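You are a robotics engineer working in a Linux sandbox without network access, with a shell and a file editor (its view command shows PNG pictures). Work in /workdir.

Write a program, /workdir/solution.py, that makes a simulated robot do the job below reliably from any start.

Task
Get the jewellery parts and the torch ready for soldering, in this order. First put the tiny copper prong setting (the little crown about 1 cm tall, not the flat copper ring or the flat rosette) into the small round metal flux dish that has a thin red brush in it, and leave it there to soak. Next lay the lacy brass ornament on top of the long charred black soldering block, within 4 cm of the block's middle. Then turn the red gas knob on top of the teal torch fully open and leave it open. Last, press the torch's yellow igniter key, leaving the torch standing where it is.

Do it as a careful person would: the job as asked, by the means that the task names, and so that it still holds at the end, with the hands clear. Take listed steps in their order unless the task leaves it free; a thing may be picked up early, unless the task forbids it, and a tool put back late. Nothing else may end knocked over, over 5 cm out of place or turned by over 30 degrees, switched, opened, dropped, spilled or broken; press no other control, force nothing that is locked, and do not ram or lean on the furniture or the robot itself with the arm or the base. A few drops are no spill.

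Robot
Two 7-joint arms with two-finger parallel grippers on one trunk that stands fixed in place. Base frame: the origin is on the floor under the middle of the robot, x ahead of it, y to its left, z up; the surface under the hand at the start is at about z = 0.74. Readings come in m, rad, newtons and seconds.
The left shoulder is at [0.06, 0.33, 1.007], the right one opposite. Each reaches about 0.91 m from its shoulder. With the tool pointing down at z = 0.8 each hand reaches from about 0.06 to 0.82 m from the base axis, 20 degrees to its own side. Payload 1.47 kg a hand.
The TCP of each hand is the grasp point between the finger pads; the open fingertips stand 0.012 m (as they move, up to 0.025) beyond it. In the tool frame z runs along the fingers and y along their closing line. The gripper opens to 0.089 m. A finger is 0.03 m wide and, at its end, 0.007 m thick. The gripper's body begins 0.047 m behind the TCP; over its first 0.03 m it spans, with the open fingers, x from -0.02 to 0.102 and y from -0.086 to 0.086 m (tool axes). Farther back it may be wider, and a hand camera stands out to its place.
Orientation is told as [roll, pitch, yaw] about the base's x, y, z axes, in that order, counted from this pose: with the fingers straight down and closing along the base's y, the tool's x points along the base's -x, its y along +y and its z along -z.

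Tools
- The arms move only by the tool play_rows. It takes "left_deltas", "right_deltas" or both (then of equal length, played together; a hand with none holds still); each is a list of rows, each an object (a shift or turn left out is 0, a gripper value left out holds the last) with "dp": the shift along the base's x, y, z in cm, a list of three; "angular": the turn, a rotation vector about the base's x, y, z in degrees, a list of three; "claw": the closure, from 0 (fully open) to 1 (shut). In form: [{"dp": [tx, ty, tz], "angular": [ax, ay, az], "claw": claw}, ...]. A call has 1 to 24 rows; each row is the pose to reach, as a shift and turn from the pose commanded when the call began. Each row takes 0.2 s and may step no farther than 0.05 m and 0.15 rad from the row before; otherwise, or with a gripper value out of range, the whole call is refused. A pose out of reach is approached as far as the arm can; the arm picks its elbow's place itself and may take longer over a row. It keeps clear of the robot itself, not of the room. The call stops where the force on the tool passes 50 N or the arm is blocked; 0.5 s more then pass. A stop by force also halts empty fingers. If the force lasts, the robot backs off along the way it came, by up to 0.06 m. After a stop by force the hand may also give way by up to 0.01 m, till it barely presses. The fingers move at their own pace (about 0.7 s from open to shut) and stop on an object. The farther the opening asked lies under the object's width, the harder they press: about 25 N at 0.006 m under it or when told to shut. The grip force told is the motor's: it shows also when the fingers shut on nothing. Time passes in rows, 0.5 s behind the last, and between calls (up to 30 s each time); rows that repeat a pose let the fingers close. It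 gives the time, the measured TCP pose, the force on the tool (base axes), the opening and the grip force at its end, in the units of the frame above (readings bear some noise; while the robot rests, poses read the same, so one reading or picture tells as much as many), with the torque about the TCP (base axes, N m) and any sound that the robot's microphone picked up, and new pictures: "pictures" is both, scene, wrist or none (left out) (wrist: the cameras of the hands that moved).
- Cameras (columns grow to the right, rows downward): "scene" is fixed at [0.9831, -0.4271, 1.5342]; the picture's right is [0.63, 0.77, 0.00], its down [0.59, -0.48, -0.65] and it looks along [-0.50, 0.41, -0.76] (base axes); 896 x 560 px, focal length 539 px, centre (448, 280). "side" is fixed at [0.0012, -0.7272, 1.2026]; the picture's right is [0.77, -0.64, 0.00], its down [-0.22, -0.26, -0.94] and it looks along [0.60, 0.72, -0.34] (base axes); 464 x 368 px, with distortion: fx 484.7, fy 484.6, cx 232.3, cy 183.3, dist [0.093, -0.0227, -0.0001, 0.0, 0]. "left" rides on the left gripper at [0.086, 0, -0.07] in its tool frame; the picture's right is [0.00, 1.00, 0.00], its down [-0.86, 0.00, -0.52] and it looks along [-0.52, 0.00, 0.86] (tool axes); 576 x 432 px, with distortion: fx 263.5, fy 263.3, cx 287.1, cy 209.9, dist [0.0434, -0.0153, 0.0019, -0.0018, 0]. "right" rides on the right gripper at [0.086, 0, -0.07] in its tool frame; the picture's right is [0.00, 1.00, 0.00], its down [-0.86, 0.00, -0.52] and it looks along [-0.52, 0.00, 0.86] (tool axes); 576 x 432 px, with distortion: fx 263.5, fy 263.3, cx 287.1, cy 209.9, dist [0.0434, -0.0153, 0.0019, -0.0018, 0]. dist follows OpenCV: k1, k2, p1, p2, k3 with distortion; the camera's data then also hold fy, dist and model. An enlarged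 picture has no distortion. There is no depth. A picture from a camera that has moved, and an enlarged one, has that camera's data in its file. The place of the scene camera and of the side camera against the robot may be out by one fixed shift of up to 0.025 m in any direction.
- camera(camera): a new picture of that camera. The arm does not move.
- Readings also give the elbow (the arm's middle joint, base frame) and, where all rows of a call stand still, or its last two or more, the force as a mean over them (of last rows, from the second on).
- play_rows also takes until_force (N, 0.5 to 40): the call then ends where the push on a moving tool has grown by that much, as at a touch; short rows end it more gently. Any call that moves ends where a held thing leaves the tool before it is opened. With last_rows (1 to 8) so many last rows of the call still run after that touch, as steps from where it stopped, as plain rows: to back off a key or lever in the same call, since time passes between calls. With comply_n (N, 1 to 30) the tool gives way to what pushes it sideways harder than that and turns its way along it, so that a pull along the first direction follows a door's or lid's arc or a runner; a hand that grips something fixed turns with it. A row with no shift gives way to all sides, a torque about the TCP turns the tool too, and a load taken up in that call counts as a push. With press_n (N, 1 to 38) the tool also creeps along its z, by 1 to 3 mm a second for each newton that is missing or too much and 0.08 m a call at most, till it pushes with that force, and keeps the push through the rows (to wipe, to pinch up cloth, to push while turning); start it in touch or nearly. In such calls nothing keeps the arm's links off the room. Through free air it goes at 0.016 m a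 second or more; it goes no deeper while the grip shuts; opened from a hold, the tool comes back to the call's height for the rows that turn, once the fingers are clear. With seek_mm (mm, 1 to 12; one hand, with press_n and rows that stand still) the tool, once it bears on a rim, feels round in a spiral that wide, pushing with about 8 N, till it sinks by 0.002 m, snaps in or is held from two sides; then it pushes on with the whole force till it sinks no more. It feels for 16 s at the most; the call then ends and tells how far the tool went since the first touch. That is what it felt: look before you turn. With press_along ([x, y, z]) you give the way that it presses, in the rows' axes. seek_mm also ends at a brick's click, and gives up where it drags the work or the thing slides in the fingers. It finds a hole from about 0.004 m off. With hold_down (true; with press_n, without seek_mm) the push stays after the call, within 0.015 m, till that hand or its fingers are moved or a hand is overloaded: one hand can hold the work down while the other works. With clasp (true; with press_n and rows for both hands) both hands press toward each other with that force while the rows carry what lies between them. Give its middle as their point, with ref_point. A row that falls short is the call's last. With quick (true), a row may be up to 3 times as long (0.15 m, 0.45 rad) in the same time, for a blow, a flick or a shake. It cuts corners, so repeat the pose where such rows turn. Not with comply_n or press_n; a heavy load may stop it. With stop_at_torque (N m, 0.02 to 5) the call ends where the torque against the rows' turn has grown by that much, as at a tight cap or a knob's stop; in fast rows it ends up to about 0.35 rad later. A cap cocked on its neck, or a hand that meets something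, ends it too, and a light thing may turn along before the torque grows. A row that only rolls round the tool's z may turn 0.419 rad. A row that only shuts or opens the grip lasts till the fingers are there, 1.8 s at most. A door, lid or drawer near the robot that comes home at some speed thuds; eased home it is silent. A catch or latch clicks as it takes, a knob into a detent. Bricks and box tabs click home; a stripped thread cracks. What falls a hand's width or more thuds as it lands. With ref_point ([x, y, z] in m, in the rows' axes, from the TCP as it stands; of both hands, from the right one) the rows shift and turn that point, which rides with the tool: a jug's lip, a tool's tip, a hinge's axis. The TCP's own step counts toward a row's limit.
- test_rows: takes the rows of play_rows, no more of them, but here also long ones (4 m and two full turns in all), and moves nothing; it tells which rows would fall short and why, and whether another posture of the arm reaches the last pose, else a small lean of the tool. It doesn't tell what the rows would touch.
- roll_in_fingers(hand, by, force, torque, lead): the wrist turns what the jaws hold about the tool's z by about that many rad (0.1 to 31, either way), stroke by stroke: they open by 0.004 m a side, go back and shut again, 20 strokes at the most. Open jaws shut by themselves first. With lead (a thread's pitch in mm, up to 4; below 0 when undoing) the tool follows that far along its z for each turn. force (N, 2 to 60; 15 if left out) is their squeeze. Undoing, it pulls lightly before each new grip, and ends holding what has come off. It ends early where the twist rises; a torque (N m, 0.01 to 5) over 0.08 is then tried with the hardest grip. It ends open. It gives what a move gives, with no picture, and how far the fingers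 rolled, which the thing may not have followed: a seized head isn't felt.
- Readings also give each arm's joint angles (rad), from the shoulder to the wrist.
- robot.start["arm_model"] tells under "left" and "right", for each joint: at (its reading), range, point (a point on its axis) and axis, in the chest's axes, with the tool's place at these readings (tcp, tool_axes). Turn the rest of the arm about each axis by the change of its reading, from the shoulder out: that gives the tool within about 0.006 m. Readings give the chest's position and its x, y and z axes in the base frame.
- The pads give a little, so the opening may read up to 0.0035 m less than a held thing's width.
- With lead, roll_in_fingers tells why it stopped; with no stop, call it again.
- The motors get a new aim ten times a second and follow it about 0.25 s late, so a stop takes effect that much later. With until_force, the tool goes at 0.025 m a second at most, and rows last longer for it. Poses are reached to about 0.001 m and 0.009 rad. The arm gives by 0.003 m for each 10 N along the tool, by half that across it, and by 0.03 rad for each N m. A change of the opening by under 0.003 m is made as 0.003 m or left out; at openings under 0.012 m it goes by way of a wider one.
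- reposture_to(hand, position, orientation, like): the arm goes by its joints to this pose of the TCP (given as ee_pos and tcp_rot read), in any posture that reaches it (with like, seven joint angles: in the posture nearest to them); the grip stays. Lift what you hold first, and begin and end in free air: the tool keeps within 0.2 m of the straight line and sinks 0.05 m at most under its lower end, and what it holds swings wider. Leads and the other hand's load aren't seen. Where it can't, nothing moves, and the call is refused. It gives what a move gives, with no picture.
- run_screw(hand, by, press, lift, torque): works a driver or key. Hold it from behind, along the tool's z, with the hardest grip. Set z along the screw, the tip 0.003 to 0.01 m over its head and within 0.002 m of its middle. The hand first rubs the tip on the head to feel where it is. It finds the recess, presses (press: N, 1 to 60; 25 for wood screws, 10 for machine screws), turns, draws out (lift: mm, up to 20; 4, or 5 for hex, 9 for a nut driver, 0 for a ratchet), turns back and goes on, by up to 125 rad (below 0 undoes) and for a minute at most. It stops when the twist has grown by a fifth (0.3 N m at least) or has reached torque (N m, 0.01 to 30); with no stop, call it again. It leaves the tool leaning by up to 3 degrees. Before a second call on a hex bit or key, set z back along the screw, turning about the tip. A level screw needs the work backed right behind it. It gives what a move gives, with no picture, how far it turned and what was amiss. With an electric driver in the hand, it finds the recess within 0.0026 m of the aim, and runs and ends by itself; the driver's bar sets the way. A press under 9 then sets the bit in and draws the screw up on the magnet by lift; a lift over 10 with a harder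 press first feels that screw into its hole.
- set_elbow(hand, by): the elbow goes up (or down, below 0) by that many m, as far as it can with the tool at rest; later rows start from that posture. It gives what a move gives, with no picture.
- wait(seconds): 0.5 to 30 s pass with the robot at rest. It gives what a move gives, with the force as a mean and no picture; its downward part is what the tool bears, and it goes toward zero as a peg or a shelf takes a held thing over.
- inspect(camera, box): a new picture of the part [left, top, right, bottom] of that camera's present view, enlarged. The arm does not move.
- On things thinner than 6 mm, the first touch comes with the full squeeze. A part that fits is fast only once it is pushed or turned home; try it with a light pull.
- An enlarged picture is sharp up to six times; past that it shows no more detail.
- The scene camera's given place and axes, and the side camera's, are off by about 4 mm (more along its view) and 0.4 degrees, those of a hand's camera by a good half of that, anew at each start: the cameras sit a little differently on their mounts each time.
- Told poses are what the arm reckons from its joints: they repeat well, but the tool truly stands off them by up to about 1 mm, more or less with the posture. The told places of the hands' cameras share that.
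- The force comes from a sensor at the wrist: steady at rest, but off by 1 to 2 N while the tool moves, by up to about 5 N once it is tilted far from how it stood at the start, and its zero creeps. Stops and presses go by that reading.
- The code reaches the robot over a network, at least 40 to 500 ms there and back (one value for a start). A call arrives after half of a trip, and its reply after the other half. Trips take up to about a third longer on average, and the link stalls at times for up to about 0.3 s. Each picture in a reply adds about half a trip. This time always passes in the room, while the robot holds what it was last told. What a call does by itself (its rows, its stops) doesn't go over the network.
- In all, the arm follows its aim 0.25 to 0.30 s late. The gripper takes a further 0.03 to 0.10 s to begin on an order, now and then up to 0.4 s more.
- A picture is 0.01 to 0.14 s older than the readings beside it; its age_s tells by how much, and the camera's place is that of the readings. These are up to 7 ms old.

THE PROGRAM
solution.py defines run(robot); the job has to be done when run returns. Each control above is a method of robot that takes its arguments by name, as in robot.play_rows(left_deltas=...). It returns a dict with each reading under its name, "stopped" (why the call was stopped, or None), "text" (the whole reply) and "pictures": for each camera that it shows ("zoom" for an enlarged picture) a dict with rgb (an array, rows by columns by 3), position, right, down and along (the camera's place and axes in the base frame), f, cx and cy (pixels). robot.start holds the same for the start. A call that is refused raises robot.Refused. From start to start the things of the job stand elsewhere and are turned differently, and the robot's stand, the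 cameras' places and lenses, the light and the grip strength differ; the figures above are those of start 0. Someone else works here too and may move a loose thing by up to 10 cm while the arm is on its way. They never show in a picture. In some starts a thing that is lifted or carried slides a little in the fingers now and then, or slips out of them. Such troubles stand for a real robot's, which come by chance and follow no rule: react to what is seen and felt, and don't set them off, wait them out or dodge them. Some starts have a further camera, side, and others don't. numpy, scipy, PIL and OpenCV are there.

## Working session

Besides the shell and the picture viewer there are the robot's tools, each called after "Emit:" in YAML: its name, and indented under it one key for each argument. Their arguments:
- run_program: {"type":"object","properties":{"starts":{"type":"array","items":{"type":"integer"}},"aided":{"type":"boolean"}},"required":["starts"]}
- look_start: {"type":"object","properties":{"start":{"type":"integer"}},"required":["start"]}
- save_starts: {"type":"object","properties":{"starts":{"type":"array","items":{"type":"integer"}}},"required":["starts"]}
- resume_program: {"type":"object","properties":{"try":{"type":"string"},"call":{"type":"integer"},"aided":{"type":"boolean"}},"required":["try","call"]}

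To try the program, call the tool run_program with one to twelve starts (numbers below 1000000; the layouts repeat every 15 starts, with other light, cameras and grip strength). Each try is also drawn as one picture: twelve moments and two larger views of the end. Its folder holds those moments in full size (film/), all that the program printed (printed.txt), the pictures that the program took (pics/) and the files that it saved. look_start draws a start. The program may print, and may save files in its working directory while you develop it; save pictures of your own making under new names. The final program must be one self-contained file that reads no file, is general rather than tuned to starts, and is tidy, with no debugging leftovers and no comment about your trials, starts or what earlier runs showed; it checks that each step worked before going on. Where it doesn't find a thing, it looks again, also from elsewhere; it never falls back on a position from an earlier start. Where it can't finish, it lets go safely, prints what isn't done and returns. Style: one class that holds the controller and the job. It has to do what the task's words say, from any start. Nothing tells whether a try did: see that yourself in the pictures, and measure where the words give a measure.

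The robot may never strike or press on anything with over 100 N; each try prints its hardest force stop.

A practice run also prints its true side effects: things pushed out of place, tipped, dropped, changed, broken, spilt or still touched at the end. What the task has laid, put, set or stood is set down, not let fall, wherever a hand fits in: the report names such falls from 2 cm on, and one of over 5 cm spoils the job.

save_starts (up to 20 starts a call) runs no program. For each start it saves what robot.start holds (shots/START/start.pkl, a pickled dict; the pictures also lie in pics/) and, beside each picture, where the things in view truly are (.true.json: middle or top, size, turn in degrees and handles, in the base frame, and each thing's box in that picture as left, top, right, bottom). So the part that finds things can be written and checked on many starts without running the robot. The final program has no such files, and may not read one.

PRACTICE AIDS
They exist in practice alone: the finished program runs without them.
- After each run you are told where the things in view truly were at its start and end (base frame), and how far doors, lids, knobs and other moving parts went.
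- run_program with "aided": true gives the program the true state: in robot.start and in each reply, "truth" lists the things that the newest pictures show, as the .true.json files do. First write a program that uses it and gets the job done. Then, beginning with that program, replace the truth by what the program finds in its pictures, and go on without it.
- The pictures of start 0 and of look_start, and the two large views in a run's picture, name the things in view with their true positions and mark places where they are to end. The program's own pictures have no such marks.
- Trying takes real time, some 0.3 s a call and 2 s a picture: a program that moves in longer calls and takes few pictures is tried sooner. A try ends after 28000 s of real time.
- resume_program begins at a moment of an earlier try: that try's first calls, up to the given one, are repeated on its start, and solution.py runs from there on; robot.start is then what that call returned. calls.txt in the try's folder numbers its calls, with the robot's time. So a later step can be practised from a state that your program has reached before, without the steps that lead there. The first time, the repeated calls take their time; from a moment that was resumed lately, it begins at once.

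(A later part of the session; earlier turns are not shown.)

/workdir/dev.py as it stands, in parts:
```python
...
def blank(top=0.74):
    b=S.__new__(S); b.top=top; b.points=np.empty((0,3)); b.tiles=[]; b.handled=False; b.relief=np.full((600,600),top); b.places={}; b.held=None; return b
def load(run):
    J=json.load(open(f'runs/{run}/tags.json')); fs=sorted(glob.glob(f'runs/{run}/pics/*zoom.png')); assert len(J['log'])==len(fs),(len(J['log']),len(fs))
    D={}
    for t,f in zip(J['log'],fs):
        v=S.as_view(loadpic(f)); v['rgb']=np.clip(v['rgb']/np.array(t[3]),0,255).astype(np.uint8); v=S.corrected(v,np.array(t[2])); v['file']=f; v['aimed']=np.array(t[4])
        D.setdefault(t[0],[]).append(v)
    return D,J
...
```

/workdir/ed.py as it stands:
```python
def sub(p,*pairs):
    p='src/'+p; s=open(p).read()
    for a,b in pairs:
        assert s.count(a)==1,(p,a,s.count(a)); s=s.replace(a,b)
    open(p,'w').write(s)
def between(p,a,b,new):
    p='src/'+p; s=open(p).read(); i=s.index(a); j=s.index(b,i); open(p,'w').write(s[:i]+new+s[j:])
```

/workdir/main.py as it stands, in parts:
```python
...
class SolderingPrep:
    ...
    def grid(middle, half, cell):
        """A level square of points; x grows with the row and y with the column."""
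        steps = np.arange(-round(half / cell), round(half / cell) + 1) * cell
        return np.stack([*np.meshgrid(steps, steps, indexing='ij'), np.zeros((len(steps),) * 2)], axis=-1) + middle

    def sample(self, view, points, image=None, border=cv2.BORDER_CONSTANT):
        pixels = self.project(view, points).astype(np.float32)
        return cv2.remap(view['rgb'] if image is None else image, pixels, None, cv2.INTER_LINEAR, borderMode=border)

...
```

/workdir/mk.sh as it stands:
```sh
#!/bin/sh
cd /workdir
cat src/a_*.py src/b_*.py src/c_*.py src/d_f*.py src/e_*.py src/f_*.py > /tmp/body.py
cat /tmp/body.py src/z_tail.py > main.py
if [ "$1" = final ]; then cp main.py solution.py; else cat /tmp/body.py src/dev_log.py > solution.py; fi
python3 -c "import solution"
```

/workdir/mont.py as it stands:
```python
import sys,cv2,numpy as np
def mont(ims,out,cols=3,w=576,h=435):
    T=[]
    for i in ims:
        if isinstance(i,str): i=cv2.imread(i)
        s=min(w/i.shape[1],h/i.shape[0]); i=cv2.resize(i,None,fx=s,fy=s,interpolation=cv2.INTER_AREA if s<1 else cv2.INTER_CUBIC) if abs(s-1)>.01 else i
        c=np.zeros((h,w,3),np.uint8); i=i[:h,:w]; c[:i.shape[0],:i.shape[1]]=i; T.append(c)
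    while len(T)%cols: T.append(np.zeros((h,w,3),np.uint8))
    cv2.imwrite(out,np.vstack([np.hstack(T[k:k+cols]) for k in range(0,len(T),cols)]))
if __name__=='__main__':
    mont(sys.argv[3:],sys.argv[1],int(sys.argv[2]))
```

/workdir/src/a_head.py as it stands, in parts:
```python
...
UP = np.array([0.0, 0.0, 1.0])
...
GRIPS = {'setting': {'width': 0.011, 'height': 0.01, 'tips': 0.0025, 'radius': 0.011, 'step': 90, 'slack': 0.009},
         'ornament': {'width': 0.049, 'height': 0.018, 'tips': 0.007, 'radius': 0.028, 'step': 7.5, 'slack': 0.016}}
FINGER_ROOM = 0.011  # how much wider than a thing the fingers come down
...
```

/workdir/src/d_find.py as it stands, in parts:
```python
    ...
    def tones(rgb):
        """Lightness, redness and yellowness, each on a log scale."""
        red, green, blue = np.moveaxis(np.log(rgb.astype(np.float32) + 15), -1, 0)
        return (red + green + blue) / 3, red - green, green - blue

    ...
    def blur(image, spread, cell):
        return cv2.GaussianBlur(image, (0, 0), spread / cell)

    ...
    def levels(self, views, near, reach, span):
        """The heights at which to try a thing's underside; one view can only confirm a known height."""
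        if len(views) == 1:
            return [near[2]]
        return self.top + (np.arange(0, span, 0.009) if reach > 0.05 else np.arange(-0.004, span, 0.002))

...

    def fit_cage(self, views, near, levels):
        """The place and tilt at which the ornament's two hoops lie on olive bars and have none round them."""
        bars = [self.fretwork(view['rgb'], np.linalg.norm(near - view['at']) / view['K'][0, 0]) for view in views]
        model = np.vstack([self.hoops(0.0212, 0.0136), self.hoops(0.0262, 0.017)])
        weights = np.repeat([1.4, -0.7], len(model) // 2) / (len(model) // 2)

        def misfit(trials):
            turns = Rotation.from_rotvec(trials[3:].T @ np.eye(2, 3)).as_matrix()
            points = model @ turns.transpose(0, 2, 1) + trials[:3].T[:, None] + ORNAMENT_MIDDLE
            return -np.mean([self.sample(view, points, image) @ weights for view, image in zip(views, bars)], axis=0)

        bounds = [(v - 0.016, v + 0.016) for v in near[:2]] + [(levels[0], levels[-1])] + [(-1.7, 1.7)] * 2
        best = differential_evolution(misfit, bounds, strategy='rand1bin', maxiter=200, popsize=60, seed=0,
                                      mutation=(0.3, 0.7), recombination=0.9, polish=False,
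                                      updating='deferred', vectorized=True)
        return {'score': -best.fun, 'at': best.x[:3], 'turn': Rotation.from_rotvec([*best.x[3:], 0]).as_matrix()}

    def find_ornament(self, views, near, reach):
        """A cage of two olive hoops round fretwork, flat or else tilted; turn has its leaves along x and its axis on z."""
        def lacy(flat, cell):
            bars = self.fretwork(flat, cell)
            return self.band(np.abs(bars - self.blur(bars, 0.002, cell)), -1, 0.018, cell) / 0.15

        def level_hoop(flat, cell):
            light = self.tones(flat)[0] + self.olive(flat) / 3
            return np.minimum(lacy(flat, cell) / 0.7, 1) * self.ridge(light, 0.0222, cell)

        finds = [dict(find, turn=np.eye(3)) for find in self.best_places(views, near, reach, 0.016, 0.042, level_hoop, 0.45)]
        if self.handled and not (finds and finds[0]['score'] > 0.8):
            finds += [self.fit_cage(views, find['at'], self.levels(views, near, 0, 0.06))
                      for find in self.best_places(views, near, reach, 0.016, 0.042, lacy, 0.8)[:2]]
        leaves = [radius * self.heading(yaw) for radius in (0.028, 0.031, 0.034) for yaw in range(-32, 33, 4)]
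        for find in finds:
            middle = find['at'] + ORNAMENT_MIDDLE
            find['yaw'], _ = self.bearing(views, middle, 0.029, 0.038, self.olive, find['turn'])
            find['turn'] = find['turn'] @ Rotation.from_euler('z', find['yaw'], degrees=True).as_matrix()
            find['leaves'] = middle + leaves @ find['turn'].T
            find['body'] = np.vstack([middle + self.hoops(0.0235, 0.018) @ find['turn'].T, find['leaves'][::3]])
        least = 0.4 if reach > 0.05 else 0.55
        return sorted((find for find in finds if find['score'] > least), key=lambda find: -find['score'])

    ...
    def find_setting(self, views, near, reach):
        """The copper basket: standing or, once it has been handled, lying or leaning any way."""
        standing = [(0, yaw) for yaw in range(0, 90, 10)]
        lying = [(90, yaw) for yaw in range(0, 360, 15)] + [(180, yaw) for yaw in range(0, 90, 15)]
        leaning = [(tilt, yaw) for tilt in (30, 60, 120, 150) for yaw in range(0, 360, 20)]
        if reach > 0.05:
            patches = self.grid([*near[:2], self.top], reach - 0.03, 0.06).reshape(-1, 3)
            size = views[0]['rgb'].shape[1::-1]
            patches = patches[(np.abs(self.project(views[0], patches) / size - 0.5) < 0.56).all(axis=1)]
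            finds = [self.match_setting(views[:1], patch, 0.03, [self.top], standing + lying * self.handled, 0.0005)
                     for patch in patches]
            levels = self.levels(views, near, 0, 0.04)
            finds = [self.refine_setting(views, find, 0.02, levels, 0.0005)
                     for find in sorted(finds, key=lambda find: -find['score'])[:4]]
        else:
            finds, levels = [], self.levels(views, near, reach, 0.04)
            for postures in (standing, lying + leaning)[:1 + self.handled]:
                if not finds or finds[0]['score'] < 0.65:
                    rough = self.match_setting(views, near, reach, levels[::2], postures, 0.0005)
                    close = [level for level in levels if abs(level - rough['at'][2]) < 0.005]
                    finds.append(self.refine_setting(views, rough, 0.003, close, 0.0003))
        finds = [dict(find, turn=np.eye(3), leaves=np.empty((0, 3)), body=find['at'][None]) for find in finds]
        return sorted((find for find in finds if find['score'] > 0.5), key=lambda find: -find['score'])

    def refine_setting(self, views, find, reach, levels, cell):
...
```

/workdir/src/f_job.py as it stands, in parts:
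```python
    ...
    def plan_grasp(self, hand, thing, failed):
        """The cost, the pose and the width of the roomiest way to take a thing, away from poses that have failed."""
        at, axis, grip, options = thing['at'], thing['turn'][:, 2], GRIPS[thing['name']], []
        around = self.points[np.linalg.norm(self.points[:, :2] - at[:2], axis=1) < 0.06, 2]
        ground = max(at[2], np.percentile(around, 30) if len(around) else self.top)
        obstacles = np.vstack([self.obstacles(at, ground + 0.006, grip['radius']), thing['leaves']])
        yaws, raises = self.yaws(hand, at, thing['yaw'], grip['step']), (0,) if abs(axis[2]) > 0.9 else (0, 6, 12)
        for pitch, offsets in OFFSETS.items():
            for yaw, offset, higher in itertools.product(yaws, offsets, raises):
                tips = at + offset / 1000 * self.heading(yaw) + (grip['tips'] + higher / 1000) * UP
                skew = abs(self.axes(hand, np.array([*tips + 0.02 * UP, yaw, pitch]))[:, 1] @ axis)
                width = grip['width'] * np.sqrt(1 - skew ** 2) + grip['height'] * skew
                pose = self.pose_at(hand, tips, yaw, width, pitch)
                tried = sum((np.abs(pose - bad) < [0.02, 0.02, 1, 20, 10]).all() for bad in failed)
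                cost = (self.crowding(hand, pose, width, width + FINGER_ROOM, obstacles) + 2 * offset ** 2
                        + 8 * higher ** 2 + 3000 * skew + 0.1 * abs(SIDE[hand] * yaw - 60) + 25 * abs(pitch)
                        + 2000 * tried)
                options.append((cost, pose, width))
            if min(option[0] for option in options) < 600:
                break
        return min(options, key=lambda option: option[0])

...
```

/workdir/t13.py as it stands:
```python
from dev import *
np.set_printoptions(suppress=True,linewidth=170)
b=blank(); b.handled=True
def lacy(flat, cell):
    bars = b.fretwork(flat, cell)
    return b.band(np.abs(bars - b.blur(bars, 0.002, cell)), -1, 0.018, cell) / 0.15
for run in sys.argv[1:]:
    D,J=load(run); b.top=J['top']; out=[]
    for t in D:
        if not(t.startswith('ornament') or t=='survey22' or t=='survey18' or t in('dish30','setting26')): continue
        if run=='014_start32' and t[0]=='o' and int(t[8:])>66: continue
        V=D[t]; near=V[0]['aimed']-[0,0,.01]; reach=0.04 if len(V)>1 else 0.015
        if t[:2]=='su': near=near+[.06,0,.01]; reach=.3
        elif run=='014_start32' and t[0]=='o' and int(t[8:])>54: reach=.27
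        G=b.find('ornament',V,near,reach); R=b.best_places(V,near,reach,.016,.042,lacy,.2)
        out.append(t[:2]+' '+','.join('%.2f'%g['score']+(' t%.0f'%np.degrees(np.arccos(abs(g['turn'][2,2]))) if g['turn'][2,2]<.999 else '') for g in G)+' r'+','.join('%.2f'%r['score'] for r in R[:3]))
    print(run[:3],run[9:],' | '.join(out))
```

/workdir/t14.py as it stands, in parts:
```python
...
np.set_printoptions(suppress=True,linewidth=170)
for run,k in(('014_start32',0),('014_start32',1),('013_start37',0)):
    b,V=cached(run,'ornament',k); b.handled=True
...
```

View /workdir/v/a.png

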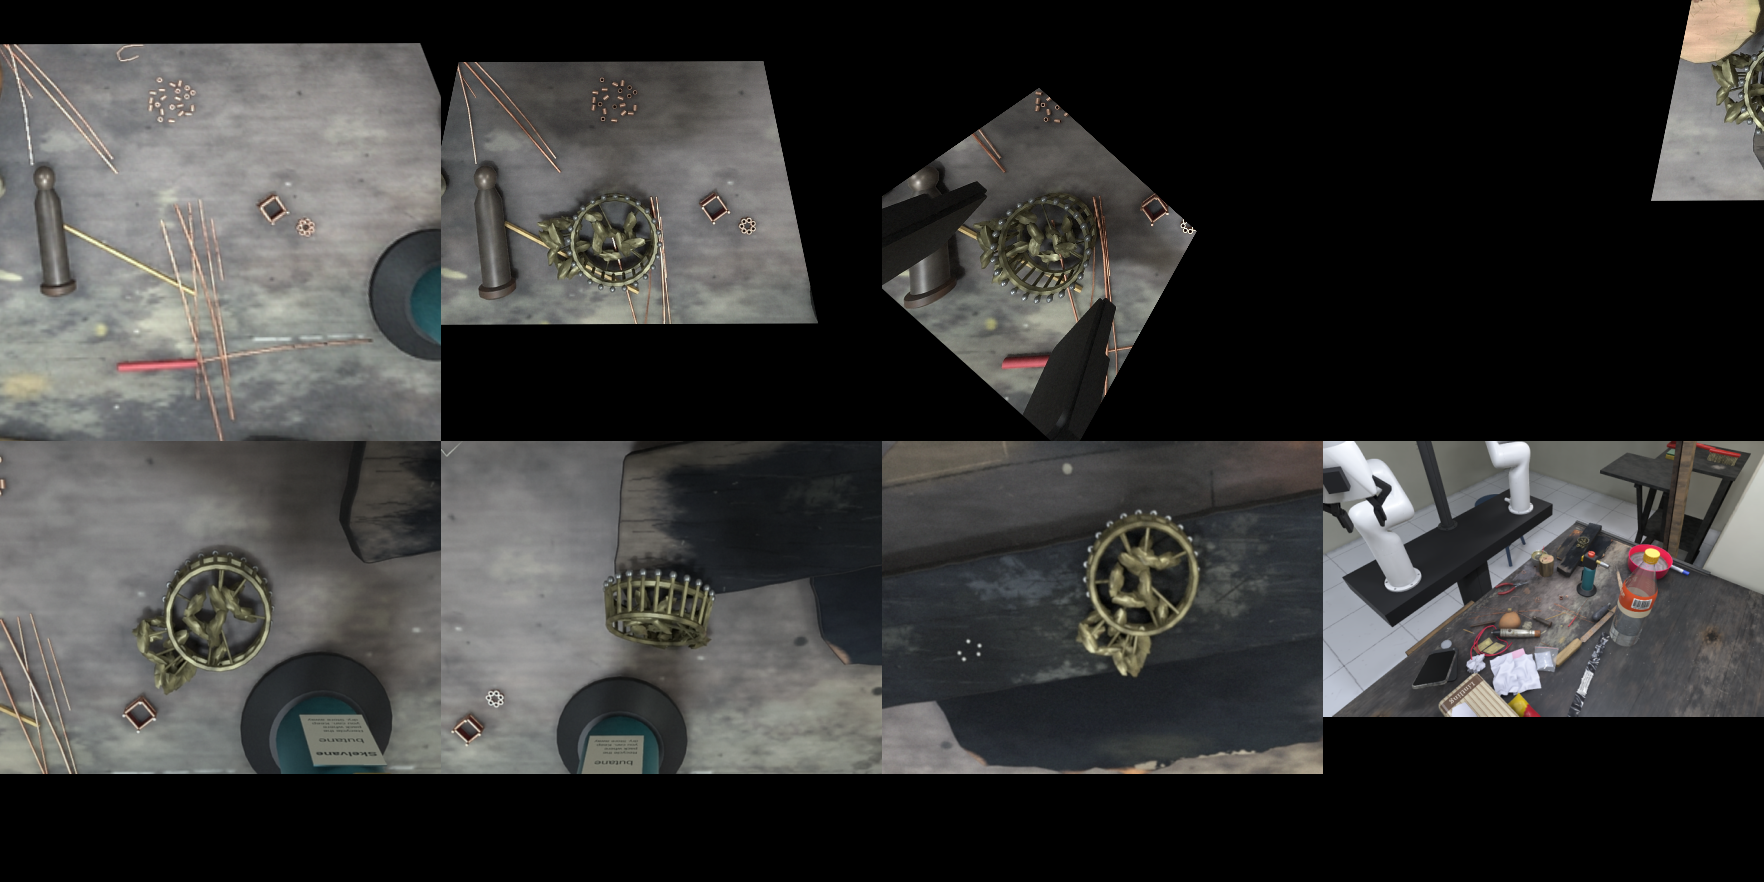

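```bash
cd /workdir; ls runs/015_start2/film; python3 - <<'EOF'
import cv2,glob
from mont import mont
F=sorted(glob.glob('runs/015_start2/film/*'))
mont([cv2.imread(F[k])[230:450,300:620] for k in (4,6,7,11)],'v/a.png',2,800,550)
EOF
```

```text
00_0s.png
01_20s.png
02_39s.png
03_58s.png
04_76s.png
05_123s.png
06_156s.png
07_187s.png
08_223s.png
09_266s.png
10_321s.png
11_358s.png
```

View /workdir/v/a.png

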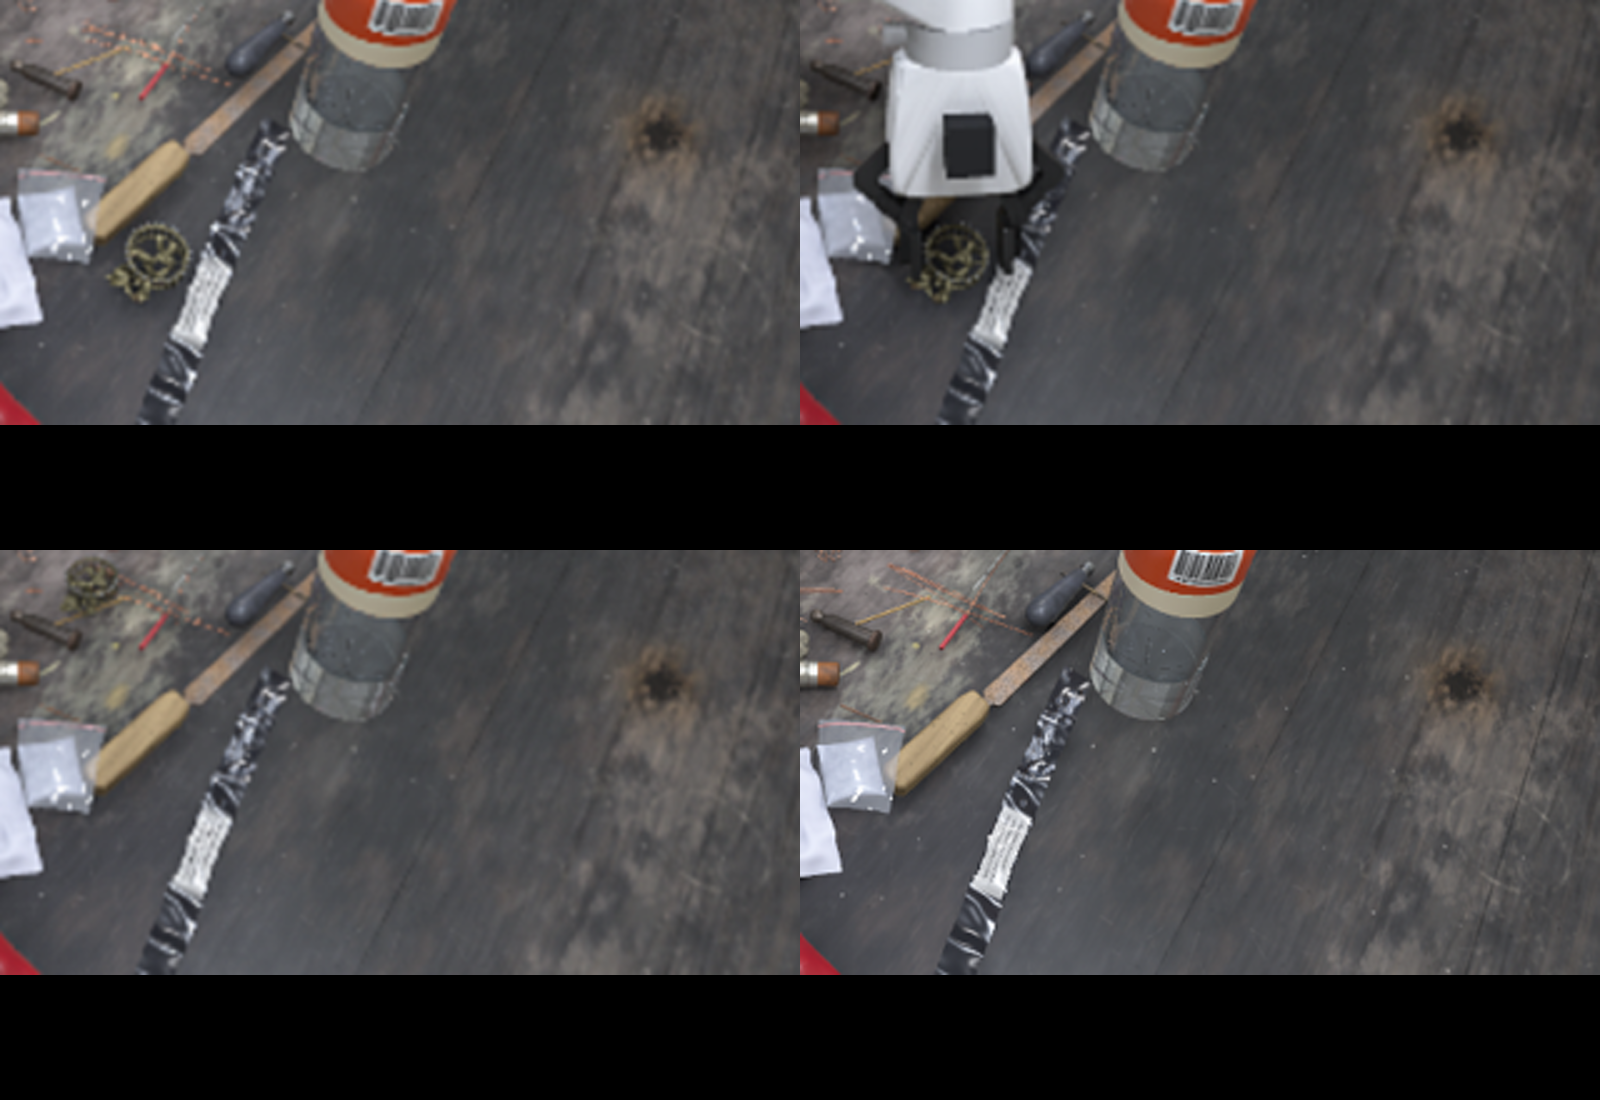

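```bash
cd /workdir; python3 - <<'EOF'
from ed import *
sub('a_head.py',("'tips': 0.007","'tips': 0.01"))
sub('d_find.py',("""        finds = [dict(find, turn=np.eye(3), leaves=np.empty((0, 3)), body=find['at'][None]) for find in finds]
        return sorted((find for find in finds if find['score'] > 0.5), key=lambda find: -find['score'])
""","""        finds = [dict(find, turn=np.eye(3), body=find['at'][None], avoid=self.trinkets(views[0], find['at']))
                 for find in finds if find['score'] > 0.5]
        return sorted(finds, key=lambda find: -find['score'])

    def trinkets(self, view, setting):
        \"\"\"Points on the wires and flat parts round the setting, which are too low to show in the map.\"\"\"
        plane = self.grid(setting, 0.035, 0.0007)
        light, red, _ = self.tones(self.sample(view, plane, border=cv2.BORDER_REPLICATE))
        stands_out = light + 3 * red - self.blur(light + 3 * red, 0.002, 0.0007) > 0.2
        return plane[stands_out & (np.linalg.norm(plane - setting, axis=2) > 0.011)] + 0.002 * UP
"""),
("find['leaves'] = middle","find['avoid'] = middle"),("find['leaves'][::3]","find['avoid'][::3]"))
sub('f_job.py',("thing['leaves']","thing['avoid']"))
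EOF
cat > t8.py <<'EOF'
from dev import *
import re
b=blank(); ims=[]
for run in ['014_start32','014_start34','014_start41','014_start43','014_start44','013_start35','013_start37','013_start39','013_start40','012_start31','012_start33','012_start36']:
    D,J=load(run); b.top=J['top']; T=[t for t in D if t.startswith('setting')]
    V=D[T[0]]; f=b.find('setting',V,V[0]['aimed'],0.02)
    if not f: continue
    f=f[0]; at=f['at']
    if run=='014_start32': at=np.array([.585,-.075,at[2]]); f['avoid']=b.trinkets(V[0],at)
    im=b.sample(V[0],b.grid(at,0.035,0.00025))[...,::-1].copy()
    for p in f['avoid']: cv2.circle(im,tuple((((p-at)[1::-1]+0.035)/0.00025).round().astype(int)),0,(255,0,0),2)
    ims.append(im)
mont(ims,'v/a.png',6,281,281)
EOF
python3 t8.py
```

```text
(no output)
```

View /workdir/v/a.png

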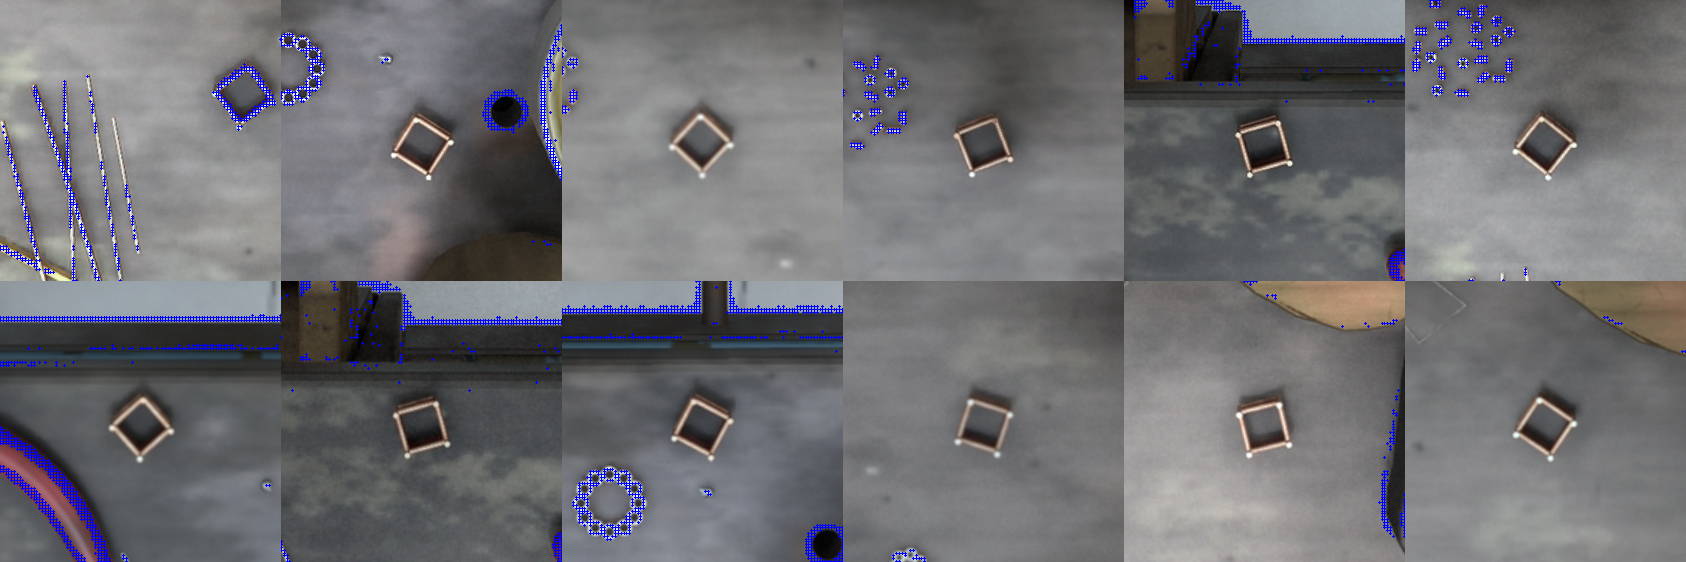

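```bash
cd /workdir; python3 - <<'EOF'
from ed import *
sub('d_find.py',("> 0.011)] + 0.002 * UP","> 0.011)][::2] + 0.002 * UP"))
EOF
python3 t13.py 015_start8 015_start6; ./mk.sh
```

```text
015 8 su  r0.74,0.58,0.57 | su 0.81 r1.08,0.99,0.87 | or 0.90 r1.35 | or 0.80,0.74 r1.23 | or  r | or  r | or 0.61 t8 r1.25 | or  r | or  r | or 0.68 t59 r1.50 | or 0.88 t8,0.78 r1.33
015 6 su 0.40 t49 r0.87,0.75,0.67 | su 0.82 r1.01,0.78,0.46 | or 0.95 r1.25 | or 0.73 r | or 0.99 r1.26 | or 0.98 r1.32 | or 0.99 r1.33
```

```bash
cd /workdir; python3 - <<'EOF'
from ed import *
sub('d_find.py',("""    def fit_cage(self, views, near, levels):""","""    def fit_cage(self, views, blob, levels):"""),
("np.linalg.norm(near - view['at']) / view['K'][0, 0]) for view in views]\n        model","np.linalg.norm(blob['at'] - view['at']) / view['K'][0, 0])\n                for view in views]\n        model"),
("for v in near[:2]] +","for v in blob['at'][:2]] +"),
("np.repeat([1.4, -0.7], len(model) // 2) / (len(model) // 2)","np.repeat([2, -1], len(model) // 2) / len(model)"),
("""        return {'score': -best.fun, 'at': best.x[:3], 'turn': Rotation.from_rotvec([*best.x[3:], 0]).as_matrix()}""",
"""        return {'score': 0.3 * blob['score'] - 0.7 * best.fun, 'at': best.x[:3],
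                'turn': Rotation.from_rotvec([*best.x[3:], 0]).as_matrix()}"""),
("""self.fit_cage(views, find['at'], self.levels(views, near, 0, 0.06))
                      for find in""","""self.fit_cage(views, blob, self.levels(views, near, 0, 0.06))
                      for blob in"""),
("least = 0.4 if","least = 0.45 if"))
EOF
python3 t13.py 015_start8 014_start32; ./mk.sh
```

```text
015 8 su  r0.74,0.58,0.57 | su 0.81 r1.08,0.99,0.87 | or 0.90 r1.35 | or 0.80,0.74 r1.23 | or  r | or  r | or 0.68 t8 r1.25 | or  r | or  r | or 0.79 t59 r1.50 | or 0.84 t8,0.78 r1.33
014 32 su  r0.75,0.67,0.65 | su 0.77,0.54 t59,0.53 t62 r1.11,1.05,0.88 | se  r | di  r0.65 | or 0.97 r1.38 | or 0.79 t53 r1.45 | or 0.68 t53 r1.33,0.67,0.39 | or 0.74 t58 r1.37,0.72,0.38 | or 0.64 t56 r1.32,0.46,0.29
```

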